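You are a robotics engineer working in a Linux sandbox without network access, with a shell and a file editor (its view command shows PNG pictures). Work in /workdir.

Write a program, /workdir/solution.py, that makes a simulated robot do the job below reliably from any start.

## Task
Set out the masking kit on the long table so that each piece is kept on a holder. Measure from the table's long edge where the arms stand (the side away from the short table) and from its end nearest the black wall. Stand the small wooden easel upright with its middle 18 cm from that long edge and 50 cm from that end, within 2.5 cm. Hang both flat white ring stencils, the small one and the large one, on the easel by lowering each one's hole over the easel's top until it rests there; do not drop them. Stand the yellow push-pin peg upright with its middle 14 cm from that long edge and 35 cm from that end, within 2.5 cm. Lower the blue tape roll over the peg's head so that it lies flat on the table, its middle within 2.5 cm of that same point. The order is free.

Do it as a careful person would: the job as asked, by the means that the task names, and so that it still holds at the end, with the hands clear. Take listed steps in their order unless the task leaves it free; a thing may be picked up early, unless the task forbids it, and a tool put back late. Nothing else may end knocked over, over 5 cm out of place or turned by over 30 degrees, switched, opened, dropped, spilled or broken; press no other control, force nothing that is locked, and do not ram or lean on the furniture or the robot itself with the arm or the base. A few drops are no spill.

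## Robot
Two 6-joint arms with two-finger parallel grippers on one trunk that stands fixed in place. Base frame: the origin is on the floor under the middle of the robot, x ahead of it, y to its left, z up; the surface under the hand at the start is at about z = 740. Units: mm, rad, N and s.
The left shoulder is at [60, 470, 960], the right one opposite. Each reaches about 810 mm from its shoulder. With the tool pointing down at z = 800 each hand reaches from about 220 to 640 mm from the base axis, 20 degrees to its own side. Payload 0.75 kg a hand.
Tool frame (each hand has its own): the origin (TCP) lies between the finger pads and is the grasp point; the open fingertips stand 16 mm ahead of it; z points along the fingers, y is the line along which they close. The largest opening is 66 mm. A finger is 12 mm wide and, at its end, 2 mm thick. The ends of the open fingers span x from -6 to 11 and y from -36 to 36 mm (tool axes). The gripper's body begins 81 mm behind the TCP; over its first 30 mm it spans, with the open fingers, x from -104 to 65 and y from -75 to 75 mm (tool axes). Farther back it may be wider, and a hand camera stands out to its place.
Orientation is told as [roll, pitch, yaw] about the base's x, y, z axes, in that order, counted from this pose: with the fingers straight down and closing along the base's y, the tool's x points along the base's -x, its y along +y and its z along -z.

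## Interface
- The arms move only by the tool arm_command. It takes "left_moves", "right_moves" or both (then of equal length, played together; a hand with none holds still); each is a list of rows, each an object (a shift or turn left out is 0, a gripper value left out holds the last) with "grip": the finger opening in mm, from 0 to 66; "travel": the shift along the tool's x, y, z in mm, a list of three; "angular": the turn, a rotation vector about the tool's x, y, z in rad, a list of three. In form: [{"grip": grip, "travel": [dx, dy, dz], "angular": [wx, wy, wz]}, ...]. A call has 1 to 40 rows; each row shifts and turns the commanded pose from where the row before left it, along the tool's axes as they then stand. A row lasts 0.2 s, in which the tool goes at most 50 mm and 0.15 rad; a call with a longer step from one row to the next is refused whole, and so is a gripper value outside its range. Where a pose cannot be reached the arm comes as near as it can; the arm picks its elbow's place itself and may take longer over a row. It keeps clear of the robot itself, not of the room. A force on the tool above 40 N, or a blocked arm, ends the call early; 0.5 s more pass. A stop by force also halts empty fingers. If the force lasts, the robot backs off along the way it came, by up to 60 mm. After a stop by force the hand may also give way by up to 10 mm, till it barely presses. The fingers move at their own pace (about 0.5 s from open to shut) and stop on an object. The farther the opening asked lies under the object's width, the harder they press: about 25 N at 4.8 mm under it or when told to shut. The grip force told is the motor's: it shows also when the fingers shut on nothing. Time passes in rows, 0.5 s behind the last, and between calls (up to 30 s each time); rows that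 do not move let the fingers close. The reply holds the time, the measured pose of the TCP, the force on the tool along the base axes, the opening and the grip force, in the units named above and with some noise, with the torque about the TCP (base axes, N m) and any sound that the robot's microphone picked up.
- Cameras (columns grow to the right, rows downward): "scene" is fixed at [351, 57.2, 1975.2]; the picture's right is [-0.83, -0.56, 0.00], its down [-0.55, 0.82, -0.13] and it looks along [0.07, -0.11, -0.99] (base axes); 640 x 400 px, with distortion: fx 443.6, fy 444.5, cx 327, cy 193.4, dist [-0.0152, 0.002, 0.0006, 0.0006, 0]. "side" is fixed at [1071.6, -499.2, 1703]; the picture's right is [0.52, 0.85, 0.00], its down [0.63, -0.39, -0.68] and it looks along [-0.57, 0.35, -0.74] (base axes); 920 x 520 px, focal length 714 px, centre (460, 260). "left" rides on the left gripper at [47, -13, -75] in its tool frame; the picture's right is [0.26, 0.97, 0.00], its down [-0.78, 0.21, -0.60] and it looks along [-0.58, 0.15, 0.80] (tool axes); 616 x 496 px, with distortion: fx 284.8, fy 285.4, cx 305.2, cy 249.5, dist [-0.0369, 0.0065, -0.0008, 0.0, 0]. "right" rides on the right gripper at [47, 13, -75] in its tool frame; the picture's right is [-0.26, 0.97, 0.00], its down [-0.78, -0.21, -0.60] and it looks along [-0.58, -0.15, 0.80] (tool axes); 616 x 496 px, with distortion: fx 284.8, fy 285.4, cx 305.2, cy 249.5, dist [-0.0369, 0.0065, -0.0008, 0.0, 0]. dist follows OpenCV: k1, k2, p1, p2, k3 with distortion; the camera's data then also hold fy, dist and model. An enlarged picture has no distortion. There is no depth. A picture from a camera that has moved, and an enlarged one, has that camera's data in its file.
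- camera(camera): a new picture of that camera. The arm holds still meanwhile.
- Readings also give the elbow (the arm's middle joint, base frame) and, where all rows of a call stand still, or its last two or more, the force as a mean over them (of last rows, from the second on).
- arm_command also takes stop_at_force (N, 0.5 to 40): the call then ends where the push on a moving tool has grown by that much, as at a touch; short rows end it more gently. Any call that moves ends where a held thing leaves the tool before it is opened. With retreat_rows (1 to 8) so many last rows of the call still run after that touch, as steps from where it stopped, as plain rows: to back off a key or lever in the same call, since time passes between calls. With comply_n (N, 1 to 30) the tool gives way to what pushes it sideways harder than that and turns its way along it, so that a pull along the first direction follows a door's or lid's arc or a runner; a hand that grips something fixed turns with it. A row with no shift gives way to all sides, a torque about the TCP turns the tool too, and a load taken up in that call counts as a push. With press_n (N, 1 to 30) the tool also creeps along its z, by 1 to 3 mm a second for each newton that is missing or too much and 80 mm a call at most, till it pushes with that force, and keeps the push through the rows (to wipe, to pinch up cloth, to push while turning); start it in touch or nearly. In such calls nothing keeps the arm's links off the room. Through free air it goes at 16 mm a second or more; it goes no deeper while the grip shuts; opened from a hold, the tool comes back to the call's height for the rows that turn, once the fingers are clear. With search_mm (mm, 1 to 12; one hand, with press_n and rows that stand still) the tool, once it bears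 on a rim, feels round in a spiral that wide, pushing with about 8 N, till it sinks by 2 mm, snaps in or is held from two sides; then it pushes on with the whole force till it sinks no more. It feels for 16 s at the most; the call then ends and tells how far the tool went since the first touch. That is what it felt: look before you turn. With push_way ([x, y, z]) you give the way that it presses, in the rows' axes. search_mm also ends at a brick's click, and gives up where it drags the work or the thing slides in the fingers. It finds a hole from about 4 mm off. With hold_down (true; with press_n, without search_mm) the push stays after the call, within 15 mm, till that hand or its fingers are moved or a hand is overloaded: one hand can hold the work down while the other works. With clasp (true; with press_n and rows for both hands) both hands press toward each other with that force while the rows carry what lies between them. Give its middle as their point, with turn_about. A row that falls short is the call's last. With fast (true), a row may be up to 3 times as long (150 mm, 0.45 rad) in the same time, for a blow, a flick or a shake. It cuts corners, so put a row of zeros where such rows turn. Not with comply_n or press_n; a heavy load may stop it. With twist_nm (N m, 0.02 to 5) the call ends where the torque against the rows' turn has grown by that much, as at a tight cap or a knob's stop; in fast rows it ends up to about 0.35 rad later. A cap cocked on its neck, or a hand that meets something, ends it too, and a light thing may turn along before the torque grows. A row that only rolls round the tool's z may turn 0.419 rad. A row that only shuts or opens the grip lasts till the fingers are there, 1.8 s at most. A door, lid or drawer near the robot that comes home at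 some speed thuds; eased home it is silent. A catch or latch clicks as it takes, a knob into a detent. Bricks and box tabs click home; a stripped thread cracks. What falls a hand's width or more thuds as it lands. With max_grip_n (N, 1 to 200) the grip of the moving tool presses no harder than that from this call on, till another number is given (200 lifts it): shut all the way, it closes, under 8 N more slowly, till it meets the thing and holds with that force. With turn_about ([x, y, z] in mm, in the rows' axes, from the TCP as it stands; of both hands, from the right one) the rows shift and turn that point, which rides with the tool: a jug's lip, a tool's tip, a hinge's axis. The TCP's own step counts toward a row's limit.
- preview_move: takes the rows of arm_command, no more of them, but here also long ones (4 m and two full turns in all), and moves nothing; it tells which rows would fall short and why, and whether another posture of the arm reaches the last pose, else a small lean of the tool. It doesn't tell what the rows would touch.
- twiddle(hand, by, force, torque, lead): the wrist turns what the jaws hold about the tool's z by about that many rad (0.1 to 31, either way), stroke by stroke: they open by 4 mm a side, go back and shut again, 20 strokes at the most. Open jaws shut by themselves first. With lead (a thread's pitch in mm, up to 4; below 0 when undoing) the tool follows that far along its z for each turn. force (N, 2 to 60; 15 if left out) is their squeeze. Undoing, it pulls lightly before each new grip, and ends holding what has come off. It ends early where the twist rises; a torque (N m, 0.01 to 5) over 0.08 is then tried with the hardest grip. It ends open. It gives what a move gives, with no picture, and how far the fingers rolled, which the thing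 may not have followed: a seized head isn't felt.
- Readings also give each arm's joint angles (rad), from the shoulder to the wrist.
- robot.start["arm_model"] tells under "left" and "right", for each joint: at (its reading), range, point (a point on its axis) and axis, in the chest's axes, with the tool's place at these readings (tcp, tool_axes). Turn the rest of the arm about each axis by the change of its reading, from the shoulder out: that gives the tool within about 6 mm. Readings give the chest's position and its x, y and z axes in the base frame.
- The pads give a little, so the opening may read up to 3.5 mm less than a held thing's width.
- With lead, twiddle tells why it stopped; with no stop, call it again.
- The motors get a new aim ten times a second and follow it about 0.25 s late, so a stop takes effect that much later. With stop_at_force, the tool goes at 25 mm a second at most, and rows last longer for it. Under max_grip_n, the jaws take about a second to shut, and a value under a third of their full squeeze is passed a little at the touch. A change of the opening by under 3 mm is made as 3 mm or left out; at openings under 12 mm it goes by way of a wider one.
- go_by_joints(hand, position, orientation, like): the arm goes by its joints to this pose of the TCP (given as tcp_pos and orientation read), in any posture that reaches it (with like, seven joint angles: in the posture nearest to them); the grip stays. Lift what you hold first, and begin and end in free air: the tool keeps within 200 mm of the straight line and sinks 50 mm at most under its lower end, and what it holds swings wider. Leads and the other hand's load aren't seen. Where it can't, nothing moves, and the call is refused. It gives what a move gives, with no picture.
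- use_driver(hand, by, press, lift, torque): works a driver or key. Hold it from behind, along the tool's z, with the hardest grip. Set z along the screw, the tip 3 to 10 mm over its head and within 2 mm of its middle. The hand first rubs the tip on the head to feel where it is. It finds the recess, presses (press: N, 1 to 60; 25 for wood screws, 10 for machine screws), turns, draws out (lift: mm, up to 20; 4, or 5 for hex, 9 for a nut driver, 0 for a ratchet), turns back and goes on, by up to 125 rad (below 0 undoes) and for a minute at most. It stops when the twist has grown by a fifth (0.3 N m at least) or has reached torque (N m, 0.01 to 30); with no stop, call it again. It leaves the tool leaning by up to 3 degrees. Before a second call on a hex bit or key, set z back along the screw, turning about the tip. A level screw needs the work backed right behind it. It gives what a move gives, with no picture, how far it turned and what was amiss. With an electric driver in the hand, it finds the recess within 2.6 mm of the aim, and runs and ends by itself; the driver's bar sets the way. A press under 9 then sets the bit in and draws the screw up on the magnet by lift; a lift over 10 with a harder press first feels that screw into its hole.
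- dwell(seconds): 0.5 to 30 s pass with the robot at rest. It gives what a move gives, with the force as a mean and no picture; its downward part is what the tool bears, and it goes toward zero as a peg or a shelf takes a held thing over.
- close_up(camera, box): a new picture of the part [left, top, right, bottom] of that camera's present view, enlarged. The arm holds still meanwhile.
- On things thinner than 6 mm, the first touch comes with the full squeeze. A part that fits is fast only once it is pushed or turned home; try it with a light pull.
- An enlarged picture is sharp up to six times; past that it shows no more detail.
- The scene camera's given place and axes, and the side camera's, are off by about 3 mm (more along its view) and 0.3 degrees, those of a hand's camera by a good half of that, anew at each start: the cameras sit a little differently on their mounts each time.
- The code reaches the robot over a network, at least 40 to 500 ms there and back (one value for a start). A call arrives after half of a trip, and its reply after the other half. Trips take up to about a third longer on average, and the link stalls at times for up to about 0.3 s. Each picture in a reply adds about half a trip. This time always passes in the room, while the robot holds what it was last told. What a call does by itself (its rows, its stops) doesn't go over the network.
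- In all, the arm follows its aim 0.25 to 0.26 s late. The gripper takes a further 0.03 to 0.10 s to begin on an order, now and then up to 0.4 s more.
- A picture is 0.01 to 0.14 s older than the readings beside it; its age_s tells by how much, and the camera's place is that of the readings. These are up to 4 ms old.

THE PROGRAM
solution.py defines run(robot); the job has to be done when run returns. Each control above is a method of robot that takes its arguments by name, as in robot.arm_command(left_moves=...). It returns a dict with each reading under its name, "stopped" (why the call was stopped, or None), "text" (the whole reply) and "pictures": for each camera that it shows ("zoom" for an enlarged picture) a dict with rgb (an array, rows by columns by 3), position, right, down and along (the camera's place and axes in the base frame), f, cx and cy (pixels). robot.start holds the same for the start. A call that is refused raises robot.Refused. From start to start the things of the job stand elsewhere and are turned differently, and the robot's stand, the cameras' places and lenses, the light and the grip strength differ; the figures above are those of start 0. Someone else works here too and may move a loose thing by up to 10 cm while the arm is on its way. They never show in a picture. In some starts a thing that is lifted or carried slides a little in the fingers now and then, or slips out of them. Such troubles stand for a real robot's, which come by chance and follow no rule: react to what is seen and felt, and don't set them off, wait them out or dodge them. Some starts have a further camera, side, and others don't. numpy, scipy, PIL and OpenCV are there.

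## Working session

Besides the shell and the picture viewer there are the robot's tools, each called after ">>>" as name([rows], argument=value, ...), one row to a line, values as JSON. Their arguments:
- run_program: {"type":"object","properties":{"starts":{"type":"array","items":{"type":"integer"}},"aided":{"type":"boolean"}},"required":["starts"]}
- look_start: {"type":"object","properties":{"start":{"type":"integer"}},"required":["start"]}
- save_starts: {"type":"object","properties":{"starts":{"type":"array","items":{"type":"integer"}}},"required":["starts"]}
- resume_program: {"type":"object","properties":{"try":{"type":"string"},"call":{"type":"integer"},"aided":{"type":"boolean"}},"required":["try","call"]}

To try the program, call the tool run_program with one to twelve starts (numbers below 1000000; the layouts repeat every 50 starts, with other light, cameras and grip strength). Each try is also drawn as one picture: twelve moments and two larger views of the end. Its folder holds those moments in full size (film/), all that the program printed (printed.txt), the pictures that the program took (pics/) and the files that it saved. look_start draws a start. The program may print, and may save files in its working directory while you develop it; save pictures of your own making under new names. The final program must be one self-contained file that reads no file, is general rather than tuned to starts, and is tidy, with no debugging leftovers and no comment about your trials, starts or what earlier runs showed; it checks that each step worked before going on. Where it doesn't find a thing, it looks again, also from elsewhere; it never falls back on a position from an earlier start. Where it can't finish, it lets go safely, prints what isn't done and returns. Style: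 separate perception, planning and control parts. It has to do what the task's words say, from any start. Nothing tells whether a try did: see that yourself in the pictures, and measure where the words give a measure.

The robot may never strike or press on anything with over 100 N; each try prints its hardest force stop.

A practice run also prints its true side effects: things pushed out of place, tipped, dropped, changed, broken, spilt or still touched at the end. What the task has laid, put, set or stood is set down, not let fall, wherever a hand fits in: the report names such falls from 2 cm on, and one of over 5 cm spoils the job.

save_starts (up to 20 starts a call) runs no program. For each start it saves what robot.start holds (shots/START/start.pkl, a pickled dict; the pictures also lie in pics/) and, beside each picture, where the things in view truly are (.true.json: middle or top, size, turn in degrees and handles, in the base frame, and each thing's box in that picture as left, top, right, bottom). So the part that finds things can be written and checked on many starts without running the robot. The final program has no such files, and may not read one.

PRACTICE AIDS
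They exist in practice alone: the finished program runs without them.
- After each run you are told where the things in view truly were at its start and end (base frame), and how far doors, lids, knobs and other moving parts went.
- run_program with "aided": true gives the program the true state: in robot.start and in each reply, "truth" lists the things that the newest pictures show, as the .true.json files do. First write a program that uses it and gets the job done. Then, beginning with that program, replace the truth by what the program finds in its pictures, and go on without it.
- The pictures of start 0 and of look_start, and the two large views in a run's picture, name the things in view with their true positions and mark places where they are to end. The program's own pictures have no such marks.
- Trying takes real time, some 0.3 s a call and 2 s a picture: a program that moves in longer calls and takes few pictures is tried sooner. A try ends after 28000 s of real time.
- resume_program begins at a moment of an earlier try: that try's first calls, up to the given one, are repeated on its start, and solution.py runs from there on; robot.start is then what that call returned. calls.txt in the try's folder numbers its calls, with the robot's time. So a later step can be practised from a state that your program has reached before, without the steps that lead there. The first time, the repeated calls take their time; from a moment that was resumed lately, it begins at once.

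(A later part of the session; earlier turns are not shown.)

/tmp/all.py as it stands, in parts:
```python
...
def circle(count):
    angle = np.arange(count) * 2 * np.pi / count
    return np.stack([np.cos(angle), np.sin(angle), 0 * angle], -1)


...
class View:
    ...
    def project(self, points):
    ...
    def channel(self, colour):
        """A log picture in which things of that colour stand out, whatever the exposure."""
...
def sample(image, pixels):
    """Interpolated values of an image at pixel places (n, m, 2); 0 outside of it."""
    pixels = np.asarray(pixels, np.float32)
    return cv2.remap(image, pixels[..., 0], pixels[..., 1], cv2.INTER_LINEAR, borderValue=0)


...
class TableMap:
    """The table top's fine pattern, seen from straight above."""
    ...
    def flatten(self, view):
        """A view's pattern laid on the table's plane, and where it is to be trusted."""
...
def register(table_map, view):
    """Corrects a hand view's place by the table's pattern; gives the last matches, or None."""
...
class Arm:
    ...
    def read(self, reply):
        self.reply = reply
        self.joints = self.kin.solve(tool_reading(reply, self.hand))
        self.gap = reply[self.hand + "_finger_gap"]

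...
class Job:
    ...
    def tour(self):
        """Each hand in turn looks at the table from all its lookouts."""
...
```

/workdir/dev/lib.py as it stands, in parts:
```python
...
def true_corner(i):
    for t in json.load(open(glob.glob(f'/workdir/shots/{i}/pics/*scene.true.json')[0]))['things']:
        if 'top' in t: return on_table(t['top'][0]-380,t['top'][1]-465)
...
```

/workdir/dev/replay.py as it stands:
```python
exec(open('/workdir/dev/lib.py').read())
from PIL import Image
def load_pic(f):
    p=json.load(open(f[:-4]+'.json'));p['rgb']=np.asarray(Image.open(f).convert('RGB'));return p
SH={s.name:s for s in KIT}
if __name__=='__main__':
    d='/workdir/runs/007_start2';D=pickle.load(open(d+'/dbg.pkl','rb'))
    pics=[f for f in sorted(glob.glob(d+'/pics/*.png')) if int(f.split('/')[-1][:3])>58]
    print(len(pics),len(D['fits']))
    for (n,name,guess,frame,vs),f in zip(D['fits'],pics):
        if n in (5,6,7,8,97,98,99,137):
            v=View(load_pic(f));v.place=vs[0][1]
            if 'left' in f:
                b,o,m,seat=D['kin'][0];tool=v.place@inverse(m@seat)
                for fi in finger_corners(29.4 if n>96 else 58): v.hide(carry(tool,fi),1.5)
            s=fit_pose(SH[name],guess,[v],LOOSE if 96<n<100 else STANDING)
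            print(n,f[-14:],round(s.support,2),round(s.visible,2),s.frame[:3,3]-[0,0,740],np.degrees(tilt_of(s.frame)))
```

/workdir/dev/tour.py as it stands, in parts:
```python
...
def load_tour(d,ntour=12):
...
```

```bash
cd /workdir; cat src/50_control.py src/60_job.py dev/hooks.py dev/tour.py dev/lib.py
```

```text
# ======================================================================================
# Control
# ======================================================================================

class Arm:
    """Moves one arm to true poses. The soft joints stop short of their aim by their friction
    and sag under the arm's weight, so each aim leads its target by that much."""

    ROWS_PER_CALL, ROW_SHIFT, ROW_TURN = 40, 48.0, 0.14

    def __init__(self, robot, hand):
        self.robot, self.hand = robot, hand
        self.kin = Kinematics(robot.start, hand)
        self.read(robot.start)
        self.target = self.joints.copy()
        self.aim = self.kin.nominal(self.joints)
        self.way, self.trim, self.parked = np.zeros(6), np.zeros(6), False

    def read(self, reply):
        self.reply = reply
        self.joints = self.kin.solve(tool_reading(reply, self.hand))
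        self.gap = reply[self.hand + "_finger_gap"]

    @property
    def tool(self):
        return self.kin.tool(self.joints)

    def body(self):
        """The convex parts of the arm as it stands."""
        cube = box_corners(*[(-35, 35)] * 3)
        shoulder, elbow = carry(self.kin.base, np.array([self.kin.shoulder,
                                                         self.reply[self.hand + "_elbow"]]))
        wrist = (self.tool @ shift(z=-self.kin.hand))[:3, 3]
        return ([carry(self.tool, part) for part in gripper_corners(round(self.gap))]
                + [np.vstack([elbow + cube, end + cube]) for end in (shoulder, wrist)])

    def lead(self, joints):
        """What to add to a joint target so that the joint comes to rest on it."""
        wrist = self.kin.nominal(joints) @ shift(z=-100)
        load = np.linalg.norm(wrist[:2, 3] - self.kin.shoulder[:2]) / 450
        friction = np.array([0.002, 0.008 + 0.011 * load, 0.008, 0.002, 0.003, 0.002])
        sag = np.array([0, -0.006 + 0.016 * load, 0, 0, 0.003, 0])
        return self.way * friction - sag + self.trim

    def send(self, aims, grip=None):
        """Plays a list of aims as rows; a call that ends early raises a Setback."""
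        rows, self.parked = [], False
        for aim in aims:
            size = max(distance(self.aim, aim) / self.ROW_SHIFT,
                       np.linalg.norm(turn_between(self.aim, aim)) / self.ROW_TURN)
            for step in (line_of_poses(self.aim, aim, 25) if size > 1 else [aim]):
                rows.append({"travel": (inverse(self.aim) @ step)[:3, 3].tolist(),
                             "angular": turn_between(self.aim, step).tolist()})
                self.aim = step
        if grip is not None:
            rows[0]["grip"] = float(grip)
        for first in range(0, len(rows), self.ROWS_PER_CALL):
            moves = {self.hand + "_moves": rows[first:first + self.ROWS_PER_CALL]}
            self.read(self.robot.arm_command(**moves))
            if self.reply["stopped"]:
                self.target, self.aim = self.joints.copy(), self.kin.nominal(self.joints)
                raise Setback(f"the {self.hand} arm stopped: {self.reply['stopped']}")

    def play(self, postures, speed, grip=None):
        """Goes through joint postures, easing in and out, at up to `speed` mm/s."""
        postures = np.vstack([self.target, postures])
        steps = np.diff(postures, axis=0) * [450, 450, 350, 250, 250, 200]
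        length = np.r_[0, np.cumsum(np.linalg.norm(steps, axis=1) + 1e-6)]
        count = int(1.5 * length[-1] / (0.2 * speed)) + 2
        part = np.arange(1, count + 1) / count
        along = length[-1] * part ** 2 * (3 - 2 * part)
        ends = np.stack([np.interp(along, length, column) for column in postures.T], -1)
        aims = []
        for index, posture in enumerate(ends):
            coming = ends[min(index + 2, count - 1)] - self.target
            self.way = np.where(np.abs(coming) > 0.003, np.sign(coming), self.way)
            self.target = posture
            aims.append(self.kin.nominal(posture + self.lead(posture)))
        self.send(aims, grip)

    def follow(self, poses, speed, grip=None):
        """Goes on straight lines through true poses."""
        postures = self.kin.joints(path_through([self.kin.tool(self.target), *poses]))
        if not np.isfinite(postures).all() or np.abs(np.diff(postures, axis=0)).max() > 1:
            raise Setback(f"the {self.hand} arm cannot follow its path")
        self.play(postures, speed, grip)

    def settle(self, tolerance=1.5, tries=6):
        """Trims the aim until the tool is on its target. For use in free air."""
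        for _ in range(tries):
            wanted = self.kin.tool(self.target)
            if (distance(wanted, self.tool) < tolerance
                    and np.linalg.norm(turn_between(wanted, self.tool)) < 0.02):
                return
            error = self.target - self.joints
            self.way = np.where(np.abs(error) > 0.003, np.sign(error), self.way)
            self.trim = np.clip(self.trim + 0.8 * error, -0.06, 0.06)
            self.send([self.kin.nominal(self.target + self.lead(self.target))])

    def jump(self, posture):
        """Goes to a posture through free air; this also gives the aim a known value."""
        self.way, self.trim = np.sign(posture - self.joints), np.zeros(6)
        aimed = posture + self.lead(posture)
        aim = self.kin.nominal(aimed)
        angles = Rotation.from_matrix(aim[:3, :3] @ about(1, np.pi)).as_euler("xyz")
        try:
            self.read(self.robot.go_by_joints(
                hand=self.hand, position=aim[:3, 3].tolist(), orientation=angles.tolist(),
                like=np.insert(aimed, 2, 0).tolist()))
        except self.robot.Refused as refusal:
            raise Setback(f"the {self.hand} arm cannot get there: {refusal}") from None
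        self.target, self.aim, self.parked = posture, aim, False

        self.send([self.aim], opening)

    def park(self):
        """Clears the scene camera's view of the table."""
        if not self.parked:
            side = np.sign(self.kin.shoulder[1])
            self.jump(self.kin.solve(self.kin.pointing(self.kin.shoulder + [160, 250 * side, 70])))
            self.parked = True

    def above(self, posture):
        """The same posture with the whole arm swung up from the shoulder."""
        tool = self.kin.nominal(posture)
        reach = np.linalg.norm(tool[:2, 3] - self.kin.shoulder[:2])
        return posture - np.eye(6)[1] * np.clip((TABLE_Z + 240 - tool[2, 3]) / reach, 0, 0.7)

    def reach(self, tool):
        """Comes down from above to a pose in free air, with the fingers wide open."""
        posture = self.kin.joints(tool)
        self.jump(self.above(posture))
        self.play([posture], 200, FULL_OPENING)

    def withdraw(self, length):
        """Backs away along the fingers and swings up."""
        postures = self.kin.joints(line_of_poses(self.tool, self.tool @ shift(z=-length)))
        postures = np.vstack([self.joints, postures[np.isfinite(postures).all(1)]])
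        self.play(postures, 70)
        self.play([self.above(self.target)], 250)

    def relax(self):
        """Stays where the tool is, without pressing."""
        self.target, self.way = self.joints.copy(), np.zeros(6)
        self.send([self.kin.nominal(self.target + self.lead(self.target))])

    def touch_down(self, most):
        """Goes on downward in small steps until something holds the tool back."""
        for _ in range(int(most / 2)):
            before = self.tool[2, 3]
            self.follow([raised(self.kin.tool(self.target), -2)], 40)
            lag = self.tool[2, 3] - self.kin.tool(self.target)[2, 3]
            if lag > 2 and before - self.tool[2, 3] < 0.5:
                break
        self.relax()


# ======================================================================================
# The job
# ======================================================================================

class Job:
    """Surveys the table, makes the next move, and repeats until nothing is left to do."""

    MAX_MOVES = 8
    # Where a hand looks at the table from: x, y to its own side, lean, roll.
    LOOKOUTS = ((330, 540, 0, -1.0), (520, 260, 0.5, -2.7), (420, 40, 0.2, -1.5),
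                (320, 380, 0, 0), (460, 220, 0.2, 1.4), (520, 60, 0.6, 2.7))

    def __init__(self, robot):
        self.arms = [Arm(robot, hand) for hand in HANDS]
        self.cameras = Cameras(robot, self.arms)
        self.agenda, self.expected, self.things = None, {}, {}

    def tour(self):
        """Each hand in turn looks at the table from all its lookouts."""
        for arm in self.arms:
            side = np.sign(arm.kin.shoulder[1])
            for x, y, lean, roll in self.LOOKOUTS:
                tool = arm.kin.pointing([x, side * y, TABLE_Z + 230], lean, side * roll)
                arm.jump(arm.kin.solve(tool))
                yield arm, self.cameras.hand_view(arm)
            arm.park()

    def learn_table(self):
        """Maps the table, calibrates the arms in that map and finds the marks."""
        for arm in self.arms:
            arm.park()
        table_map, views, sightings = TableMap(self.cameras.quarters()), [], []
        for arm, view in self.tour():
            matches = register(table_map, view)
            if matches is not None:
                views.append(view)
                sightings.append((arm, view.joints, matches))
        errors = calibrate(self.arms, sightings)
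        sightings = [sighting for sighting, error in zip(sightings, errors) if error < 3]
        if any(sum(sighting[0] is arm for sighting in sightings) < 4 for arm in self.arms):
            raise Setback("a hand camera does not match the table")
        calibrate(self.arms, sightings)
        self.agenda = Agenda(table_map.find_corner(views))

    def confirm(self, shape, guess, others):
        """The thing's pose if an enlarged picture shows it near the guess."""
        view = self.cameras.close_view(shape, guess).without(others)
        if guess[2, 3] > TABLE_Z + 12:
            sighting = refind(shape, pose(place=guess[:3, 3]), [view], LOOSE)
        else:
            sighting = refind(shape, levelled(guess), [view])
        return sighting.frame if sighting.support > 0.62 and sighting.visible > 0.15 else None

    def survey(self):
        """Finds all things with the arms out of the way, those that may cover others first."""
        for arm in self.arms:
            arm.park()
        self.things, overview = {}, None
        for shape in reversed(KIT):
            frame = None
            if shape in self.expected:
                frame = self.confirm(shape, self.expected[shape], self.things)
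            if frame is None:
                overview = overview or self.cameras.overview()
                guesses = search_table(shape, overview.without(self.things))
                frames = (self.confirm(shape, guess, self.things) for guess in guesses)
                frame = next((frame for frame in frames if frame is not None), None)
            if frame is not None:
                self.things[shape] = self.expected[shape] = frame

    def others(self, shape):
        return {other: frame for other, frame in self.things.items() if other is not shape}

    def check_place(self, arm, shape, frame):
        """Looks from the hand whether a thing is still there; gives its refined pose."""
        view = self.cameras.hand_view(arm).without(self.others(shape))
        sighting = refind(shape, levelled(frame), [view], radius=6)
        if sighting.visible < 0.12:
            return frame
        if sighting.support < 0.5 or apart(sighting.frame, frame) > 8:
            raise Setback(f"the {shape.name} is no longer where it was")
        return levelled(sighting.frame) if sighting.visible > 0.3 else frame

    def pick(self, shape, plan):
        """Takes hold of a thing and lifts it a little."""
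        arm, hold, frame = plan.arm, plan.hold, levelled(plan.start)
        arm.reach(frame @ hold.frame @ shift(z=-APPROACH))
        frame = self.check_place(arm, shape, frame)
        for back, tolerance in ((25, 2.5), (2 if shape in RINGS else 0, 2)):
            arm.follow([frame @ hold.frame @ shift(z=-back)], 70, hold.opening)
            arm.settle(tolerance)
            frame = self.check_place(arm, shape, frame)
        if shape in RINGS:
            arm.touch_down(12)
        arm.set_grip(0)
        if abs(arm.gap - hold.width + 1.5) > 5:
            raise Setback(f"the fingers missed the {shape.name}")
        arm.follow([raised(arm.tool, CARRY_HEIGHT)], 60)

    def check_hold(self, arm, shape, hold):
        """Looks how the thing sits in the fingers now."""
        view = self.cameras.hand_view(arm)
        tool = arm.kin.tool(view.joints)
        sighting = fit_pose(shape, tool @ inverse(hold.frame), [view], LOOSE, (10, 7, 5, 3, 2))
        if sighting.support < 0.6 or sighting.visible < 0.1:
            return hold
        return dataclasses.replace(hold, frame=inverse(sighting.frame) @ tool)

    def put(self, planner, arm, hold):
        move = planner.move
        hold = self.check_hold(arm, move.shape, hold)
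        delivery = planner.delivery(arm, hold, arm.kin.tool(arm.target) @ inverse(hold.frame))
        if delivery is None:
            raise Setback(f"there is no way to carry the {move.shape.name}")
        goal, path = delivery
        arm.follow(path @ hold.frame, 150)
        hold = self.check_hold(arm, move.shape, hold)
        if move.base:
            arm.follow([path[-1] @ hold.frame], 60)
            arm.settle(2.5)
            view = self.cameras.close_view(move.base, self.things[move.base])
            others = {**self.others(move.base), move.shape: arm.tool @ inverse(hold.frame)}
            refind(move.base, levelled(self.things[move.base]), [view.without(others)])
        arm.follow([raised(goal, 12) @ hold.frame], 70)
        arm.settle(2)
        hold = self.check_hold(arm, move.shape, hold)
        arm.follow([goal @ hold.frame], 30)
        arm.settle(2, tries=1)
        self.expected[move.shape] = goal
        arm.set_grip(hold.width + RELEASE)
        arm.withdraw(APPROACH)

    def recover(self):
        for arm in self.arms:
            if not arm.parked:
                arm.set_grip(min(arm.gap + RELEASE, FULL_OPENING))
                arm.withdraw(40)

    def step(self):
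        """Makes the next move; tells whether there was one."""
        if self.agenda is None:
            self.learn_table()
        self.survey()
        for move in self.agenda.moves(self.things):
            planner = Planner(self.arms, self.things, move)
            plan = planner.plan()
            if plan is not None:
                self.pick(move.shape, plan)
                self.put(planner, plan.arm, plan.hold)
                return True
        return False

    def run(self):
        for _ in range(self.MAX_MOVES):
            try:
                if not self.step():
                    break
            except Setback as setback:
                print(f"Trying again: {setback}.")
                self.recover()
        undone = self.agenda.undone(self.things) if self.agenda else KIT
        print("Not done: " + ", ".join(shape.name for shape in undone) if undone else "Done.")


def run(robot):
    Job(robot).run()


# ---- development hooks (not part of the final program) ----
import pickle, time, traceback
np.set_printoptions(suppress=True, linewidth=200, precision=1)
_log = open('log.txt', 'w', buffering=1)
_state = {'n': 0, 't': 0.0, 'robot': None, 'fits': [], 'truth': []}
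def LOG(*a): print(f"[{_state['t']:6.1f}]", *a, file=_log)
def _desc(f): return f"{f[:3,3]-[0,0,TABLE_Z]} yaw {np.degrees(heading(f)):.0f} tilt {np.degrees(tilt_of(f)):.1f}"
def _overlay(shape, frame, view, text, guess=None):
    pts, _ = shape.outline(frame, view.eye)
    px = view.project(carry(frame, pts))
    lo, hi = np.maximum(px.min(0) - 40, 0), np.minimum(px.max(0) + 40, view.rgb.shape[1::-1])
    c, k = (lo + hi) / 2, 400 / max(np.max(hi - lo), 60)
    M = np.array([[k, 0, 200 - k * c[0]], [0, k, 200 - k * c[1]]])
    im = view.rgb.copy(); im[view.clear < 0.5] = im[view.clear < 0.5] * 0.75 + [45, 0, 45]
    im = cv2.warpAffine(im.clip(0, 255).astype(np.uint8), M, (400, 400))
    *_, found, vis = find_edges(shape, frame, view, 2)
    for p, f, v in zip(px, found, vis):
        cv2.circle(im, tuple(int(round(x)) for x in (p - c) * k + 200), 1, (0, 255, 0) if f else (255, 0, 0) if v else (0, 120, 255), -1)
    cv2.putText(im, text, (3, 14), 0, 0.45, (0, 0, 0), 3); cv2.putText(im, text, (3, 14), 0, 0.45, (255, 255, 0), 1)
    return im
_fit = fit_pose
def fit_pose(shape, guess, views, *a, **k):
    s = _fit(shape, guess, views, *a, **k)
    _state['n'] += 1
    LOG(f"  fit#{_state['n']} {shape.name} sup {s.support:.2f} vis {s.visible:.2f}", _desc(s.frame), 'd', s.frame[:3, 3] - guess[:3, 3], 'rot', np.degrees(turn_between(guess, s.frame)))
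    for i, v in enumerate(views):
        cv2.imwrite(f"fit_{_state['n']:03d}_{i}.jpg", _overlay(shape, s.frame, v, f"#{_state['n']} {shape.name} {s.support:.2f}/{s.visible:.2f}")[..., ::-1])
    _state['fits'].append((_state['n'], shape.name, guess, s.frame, [(getattr(v, 'tag', None), v.place) for v in views]))
    return s
def _wrap(cls, name, after=None, before=None):
    f = getattr(cls, name)
    def g(self, *a, **k):
        if before: before(self, *a, **k)
        r = f(self, *a, **k)
        if after: after(self, r, *a, **k)
        return r
    setattr(cls, name, g)
def _armlog(tag):
    def f(arm, r, *a, **k):
        w = arm.kin.tool(arm.target)
        LOG(f"  {arm.hand} {tag} at", arm.tool[:3, 3] - [0, 0, TABLE_Z], 'err', arm.tool[:3, 3] - w[:3, 3], f"{np.degrees(np.linalg.norm(turn_between(w, arm.tool))):.1f}deg gap {arm.gap} gf {arm.reply[arm.hand+'_grip_force']} F", arm.reply[arm.hand + '_wrist_force'], arm.reply.get('sound', ''))
    return f
for _n in ('follow', 'settle', 'set_grip', 'reach', 'relax'): _wrap(Arm, _n, _armlog(_n))
def _read(arm, r, reply):
    _state['t'] = reply['time']
    if reply.get('stopped'): LOG('STOPPED', reply['stopped'])
    extra = [l for l in reply.get('text', '').split('\n') if l and not l.startswith(('time', 'left', 'right', 'chest'))]
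    if extra and reply['time'] > 0: LOG('TEXT', extra)
_wrap(Arm, 'read', _read)
def _plan(pl, plan):
    LOG('PLAN', pl.move.shape.name, plan and (plan.arm.hand, plan.hold.width, round(plan.hold.cost, 1), f'lean {180-np.degrees(tilt_of(plan.hold.frame)):.0f}', _desc(plan.start)))
_wrap(Planner, 'plan', _plan)
_wrap(Job, 'survey', lambda j, r: LOG('SURVEY', *[f'\n      {s.name}: {_desc(f)}' for s, f in j.things.items()]))
_wrap(Job, 'learn_table', lambda j, r: LOG('CORNER', _desc(j.agenda.corner), 'base', j.arms[0].kin.base[:3, 3], [(np.degrees(a.kin.offsets), a.kin.mount[:3, 3]) for a in j.arms]))
_wrap(Job, 'put', lambda j, r, pl, *a: LOG('PUT', pl.move.shape.name, _desc(j.expected[pl.move.shape])))
_wrap(Setback, '__init__', lambda s, r, *a: LOG('SETBACK', *a))
_cal = calibrate
def calibrate(arms, s):
    e = _cal(arms, s); LOG('CAL', np.round(e, 1).tolist(), [len(x[2][0]) for x in s]); return e
class _Spy:
    def __init__(self, robot): self._r = robot; self.start = robot.start; self.Refused = robot.Refused; self.n = 0; self.pics = []
    def __getattr__(self, name):
        f = getattr(self._r, name)
        def g(**k):
            r = f(**k); self.n += 1
            if r.get('truth'):
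                tr = r['truth']; tr = tr['things'] if isinstance(tr, dict) else tr
                _state['truth'].append((self.n, tr))
                LOG('    truth', *[f"{t['name'][:6]}{t['centre']} y{t.get('yaw')} t{t.get('tilt')}" for t in tr if 'centre' in t and t['centre'][1] < 600])
            if r.get('pictures'): LOG(f'    call {self.n} picture', list(r['pictures']))
            return r
        return g
def run(robot):
    t0 = time.time(); job = Job(_Spy(robot))
    try: job.run()
    except Exception: traceback.print_exc(); LOG(traceback.format_exc())
    LOG('END real', round(time.time() - t0), 'cpu', round(time.process_time()))
    pickle.dump({'fits': _state['fits'], 'truth': _state['truth'], 'kin': [(a.kin.base, a.kin.offsets, a.kin.mount, a.kin.seat) for a in job.arms]}, open('dbg.pkl', 'wb'))
exec(open('/workdir/dev/replay.py').read().split("if __name__")[0])
import os
class A: pass
def load_tour(d,ntour=12):
    i=int(d.split('start')[1]);cache=f'/tmp/tour_{os.path.basename(d)}.pkl'
    start={'pictures':{h:load_pic(f'{d}/pics/000_{h}.png') for h in HANDS}}
    s0=pickle.load(open(f'/workdir/shots/{i%50}/start.pkl','rb'))
    D=pickle.load(open(d+'/dbg.pkl','rb'));arms={}
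    for h,k in zip(HANDS,D['kin']):
        a=A();a.hand=h;a.kin=Kinematics(s0,h);a.kin.base,a.kin.offsets,a.kin.mount,a.kin.seat=k;arms[h]=a
    pics=[f for f in sorted(glob.glob(d+'/pics/*.png')) if not os.path.basename(f).startswith('000')]
    Q=[View(load_pic(f)) for f in pics[:4]]
    for q in Q: q.hide(STAND,3)
    V=[]
    for f in pics[4:4+ntour]:
        h='left' if 'left' in f else 'right';a=arms[h];v=View(load_pic(f));v.hand=h
        v.joints=a.kin.solve(v.place@inverse(a.kin.seat));v.place=a.kin.camera(v.joints)
        for fi in finger_corners(66): v.hide(carry(a.kin.tool(v.joints),fi),1.5)
        V.append(v)
    return i,arms,Q,V,pics[4+ntour:],D
if __name__=='__main__':
    i,arms,Q,V,rest,D=load_tour(glob.glob(f'/workdir/runs/{sys.argv[1]}')[0])
    tm=TableMap(Q);ims=[tm.pattern]+[tm.flatten(v)[0] for v in V]
    t=[cv2.resize(np.clip(128+im*500,0,255).astype(np.uint8),None,fx=0.44,fy=0.44,interpolation=cv2.INTER_AREA) for im in ims]
    while len(t)%4: t.append(t[0]*0)
    cv2.imwrite('/workdir/viz/a.png',np.vstack([np.hstack(t[i:i+4]) for i in range(0,len(t),4)]))
import sys,pickle,json,time,glob
exec(compile(''.join(open(f).read() for f in sorted(glob.glob('/workdir/src/*.py'))),'/tmp/all.py','exec'))
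open('/tmp/all.py','w').write(''.join(open(f).read() for f in sorted(glob.glob('/workdir/src/*.py'))))
np.set_printoptions(suppress=True,linewidth=200,precision=1)
def truth(i):
    T={}
    for f in glob.glob(f'/workdir/shots/{i}/pics/*.true.json'):
        for t in json.load(open(f))['things']:
            if 'centre' in t and t['centre'][1]<600:
                T[{'mini easel':EASEL,'canvas riser':PEG,'masking tape roll':TAPE}.get(t['name']) or (LARGE_RING if t['size'][0]>120 else SMALL_RING)]=t
    return T
class R: pass
def true_corner(i):
    for t in json.load(open(glob.glob(f'/workdir/shots/{i}/pics/*scene.true.json')[0]))['things']:
        if 'top' in t: return on_table(t['top'][0]-380,t['top'][1]-465)
def setup(i):
    r=R();r.start=pickle.load(open(f'/workdir/shots/{i}/start.pkl','rb'))
    arms=[Arm(r,h) for h in HANDS]
    things={s:on_table(*t['centre'][:2],np.radians(t['yaw'])) for s,t in truth(i).items()}
    return arms,things,Agenda(true_corner(i))
```

View /workdir/start0/pics/000_scene.png

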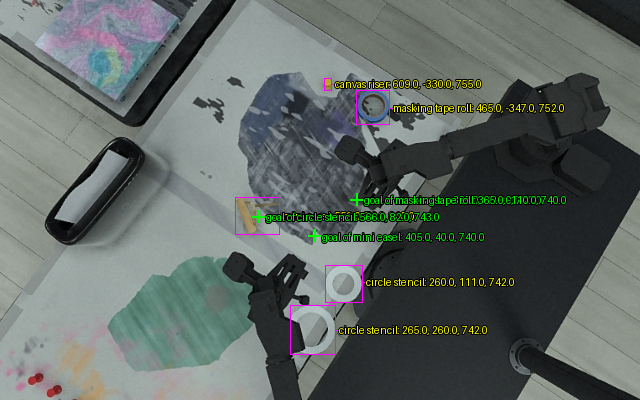

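```bash
cd /workdir; cat dev/replay.py | head -30; cat > dev/t_corner0.py <<'EOF'
exec(open('/workdir/dev/tour.py').read().split("if __name__")[0])
ims=[]
for d in sorted(glob.glob('/workdir/runs/008_start*'))[:8]:
    i,arms,Q,V,rest,D=load_tour(d)
    tm=TableMap(Q)
    lay=[(sample(q.channel('bright'),q.project(tm.points)),sample(q.clear,q.project(tm.points))) for q in Q]
    g=sum(a*(b>0.99) for a,b in lay)/np.maximum(sum((b>0.99) for a,b in lay),1)
    im=np.clip(np.exp(g)*1.3,0,255).astype(np.uint8)[:400,:]
    im=cv2.cvtColor(im,cv2.COLOR_GRAY2BGR)
    c=true_corner(i)[:2,3]; p=((c-[120,-680])/1.5).round().astype(int)
    cv2.circle(im,(p[1],p[0]),6,(0,0,255),1)
    ims.append(im)
cv2.imwrite('/workdir/viz/a.png',np.vstack([np.hstack(ims[k:k+2]) for k in range(0,8,2)]))
EOF
python dev/t_corner0.py
```

```text
exec(open('/workdir/dev/lib.py').read())
from PIL import Image
def load_pic(f):
    p=json.load(open(f[:-4]+'.json'));p['rgb']=np.asarray(Image.open(f).convert('RGB'));return p
SH={s.name:s for s in KIT}
if __name__=='__main__':
    d='/workdir/runs/007_start2';D=pickle.load(open(d+'/dbg.pkl','rb'))
    pics=[f for f in sorted(glob.glob(d+'/pics/*.png')) if int(f.split('/')[-1][:3])>58]
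    print(len(pics),len(D['fits']))
    for (n,name,guess,frame,vs),f in zip(D['fits'],pics):
        if n in (5,6,7,8,97,98,99,137):
            v=View(load_pic(f));v.place=vs[0][1]
            if 'left' in f:
                b,o,m,seat=D['kin'][0];tool=v.place@inverse(m@seat)
                for fi in finger_corners(29.4 if n>96 else 58): v.hide(carry(tool,fi),1.5)
            s=fit_pose(SH[name],guess,[v],LOOSE if 96<n<100 else STANDING)
            print(n,f[-14:],round(s.support,2),round(s.visible,2),s.frame[:3,3]-[0,0,740],np.degrees(tilt_of(s.frame)))Traceback (most recent call last):
  File "/workdir/dev/t_corner0.py", line 1, in <module>
    exec(open('/workdir/dev/tour.py').read().split("if __name__")[0])
    ~~~~^^^^^^^^^^^^^^^^^^^^^^^^^^^^^^^^^^^^^^^^^^^^^^^^^^^^^^^^^^^^^
  File "<string>", line 1
    exec(open('/workdir/dev/replay.py').read().split("
                                                     ^
SyntaxError: unterminated string literal (detected at line 1)
```

View /workdir/viz/a.png

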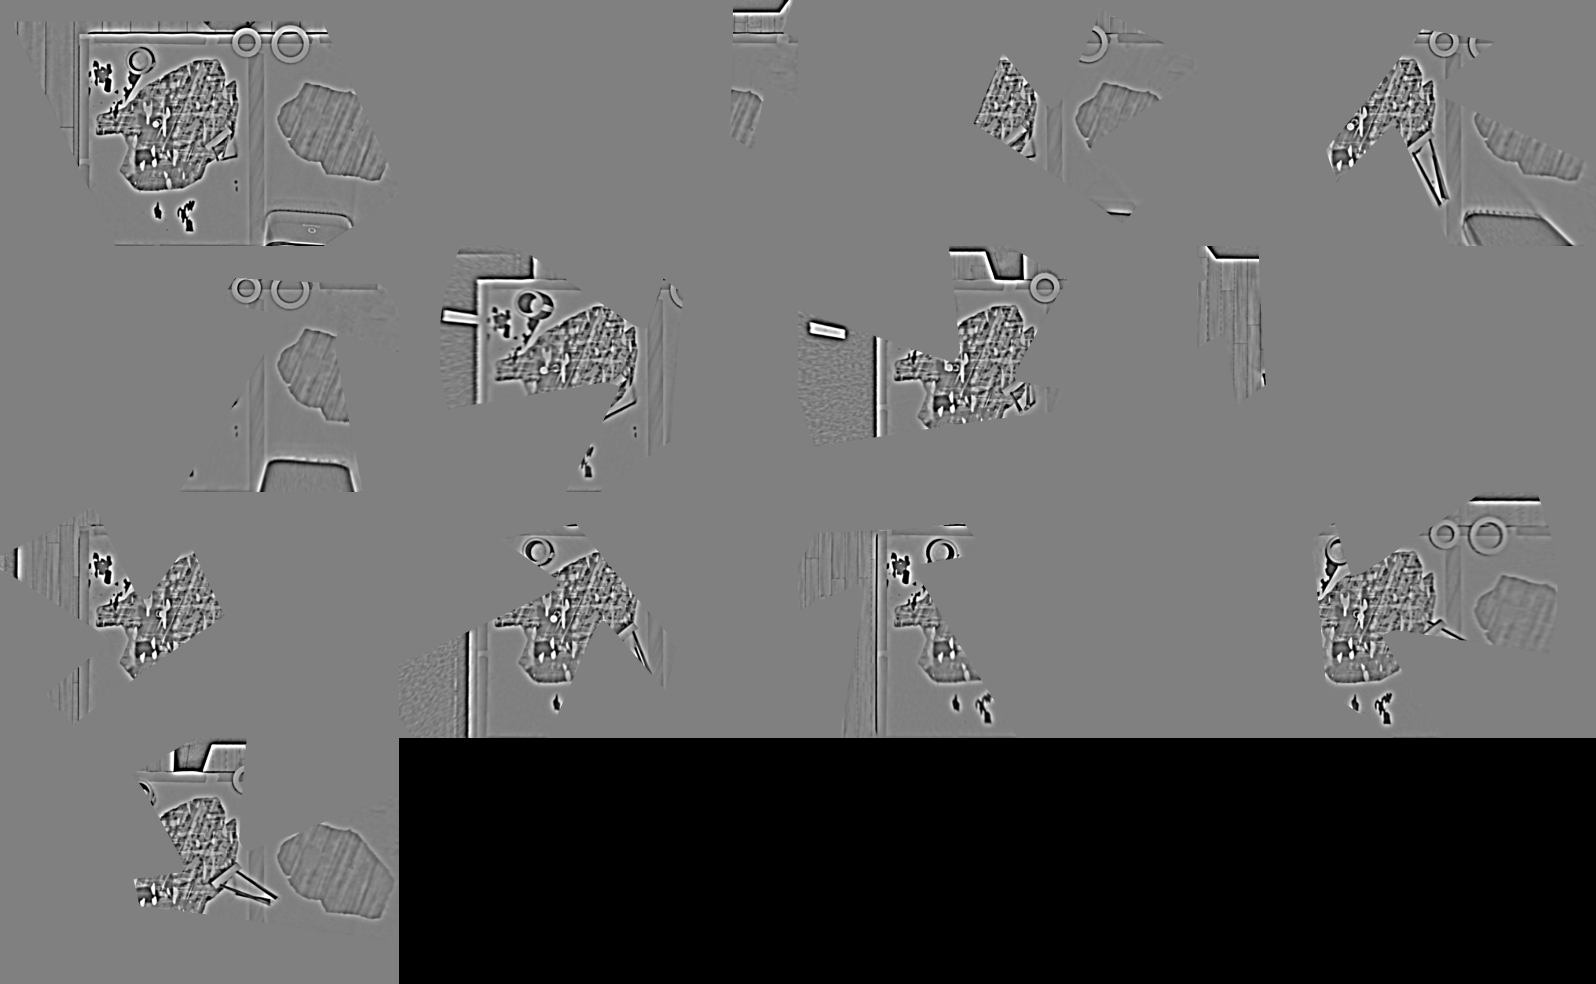

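```bash
cd /workdir; sed -i '1s/.*/exec(open("\/workdir\/dev\/lib.py").read())\nfrom PIL import Image\ndef load_pic(f):\n    p=json.load(open(f[:-4]+".json"));p["rgb"]=np.asarray(Image.open(f).convert("RGB"));return p/' dev/tour.py; sed -i '/^if __name__/,$d' dev/tour.py
cat > dev/t_corner0.py <<'EOF'
exec(open('/workdir/dev/tour.py').read())
ims=[]
for d in sorted(glob.glob('/workdir/runs/008_start*'))[:8]:
    i,arms,Q,V,rest,D=load_tour(d)
    tm=TableMap(Q)
    lay=[(sample(q.channel('bright'),q.project(tm.points)),sample(q.clear,q.project(tm.points))) for q in Q]
    g=sum(a*(b>0.99) for a,b in lay)/np.maximum(sum((b>0.99) for a,b in lay),1)
    dark=np.where(tm.seen,g,9)
    for v in V:
        if register(tm,v) is None: continue
        _,seen=tm.flatten(v); gv=sample(v.channel('bright'),v.project(tm.points))
        m=seen&tm.seen; gv=gv-np.median((gv-g)[m])
        dark=np.where(seen,np.minimum(dark,gv),dark)
    im=np.clip(np.exp(dark)*1.3,0,255).astype(np.uint8)[:400,:]
    im=cv2.cvtColor(im,cv2.COLOR_GRAY2BGR)
    c=true_corner(i)[:2,3]; p=((c-[120,-680])/1.5).round().astype(int)
    cv2.circle(im,(p[1],p[0]),6,(0,0,255),1)
    ims.append(im)
cv2.imwrite('/workdir/viz/a.png',np.vstack([np.hstack(ims[k:k+2]) for k in range(0,8,2)]))
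EOF
python dev/t_corner0.py
```

```text
(no output)
```

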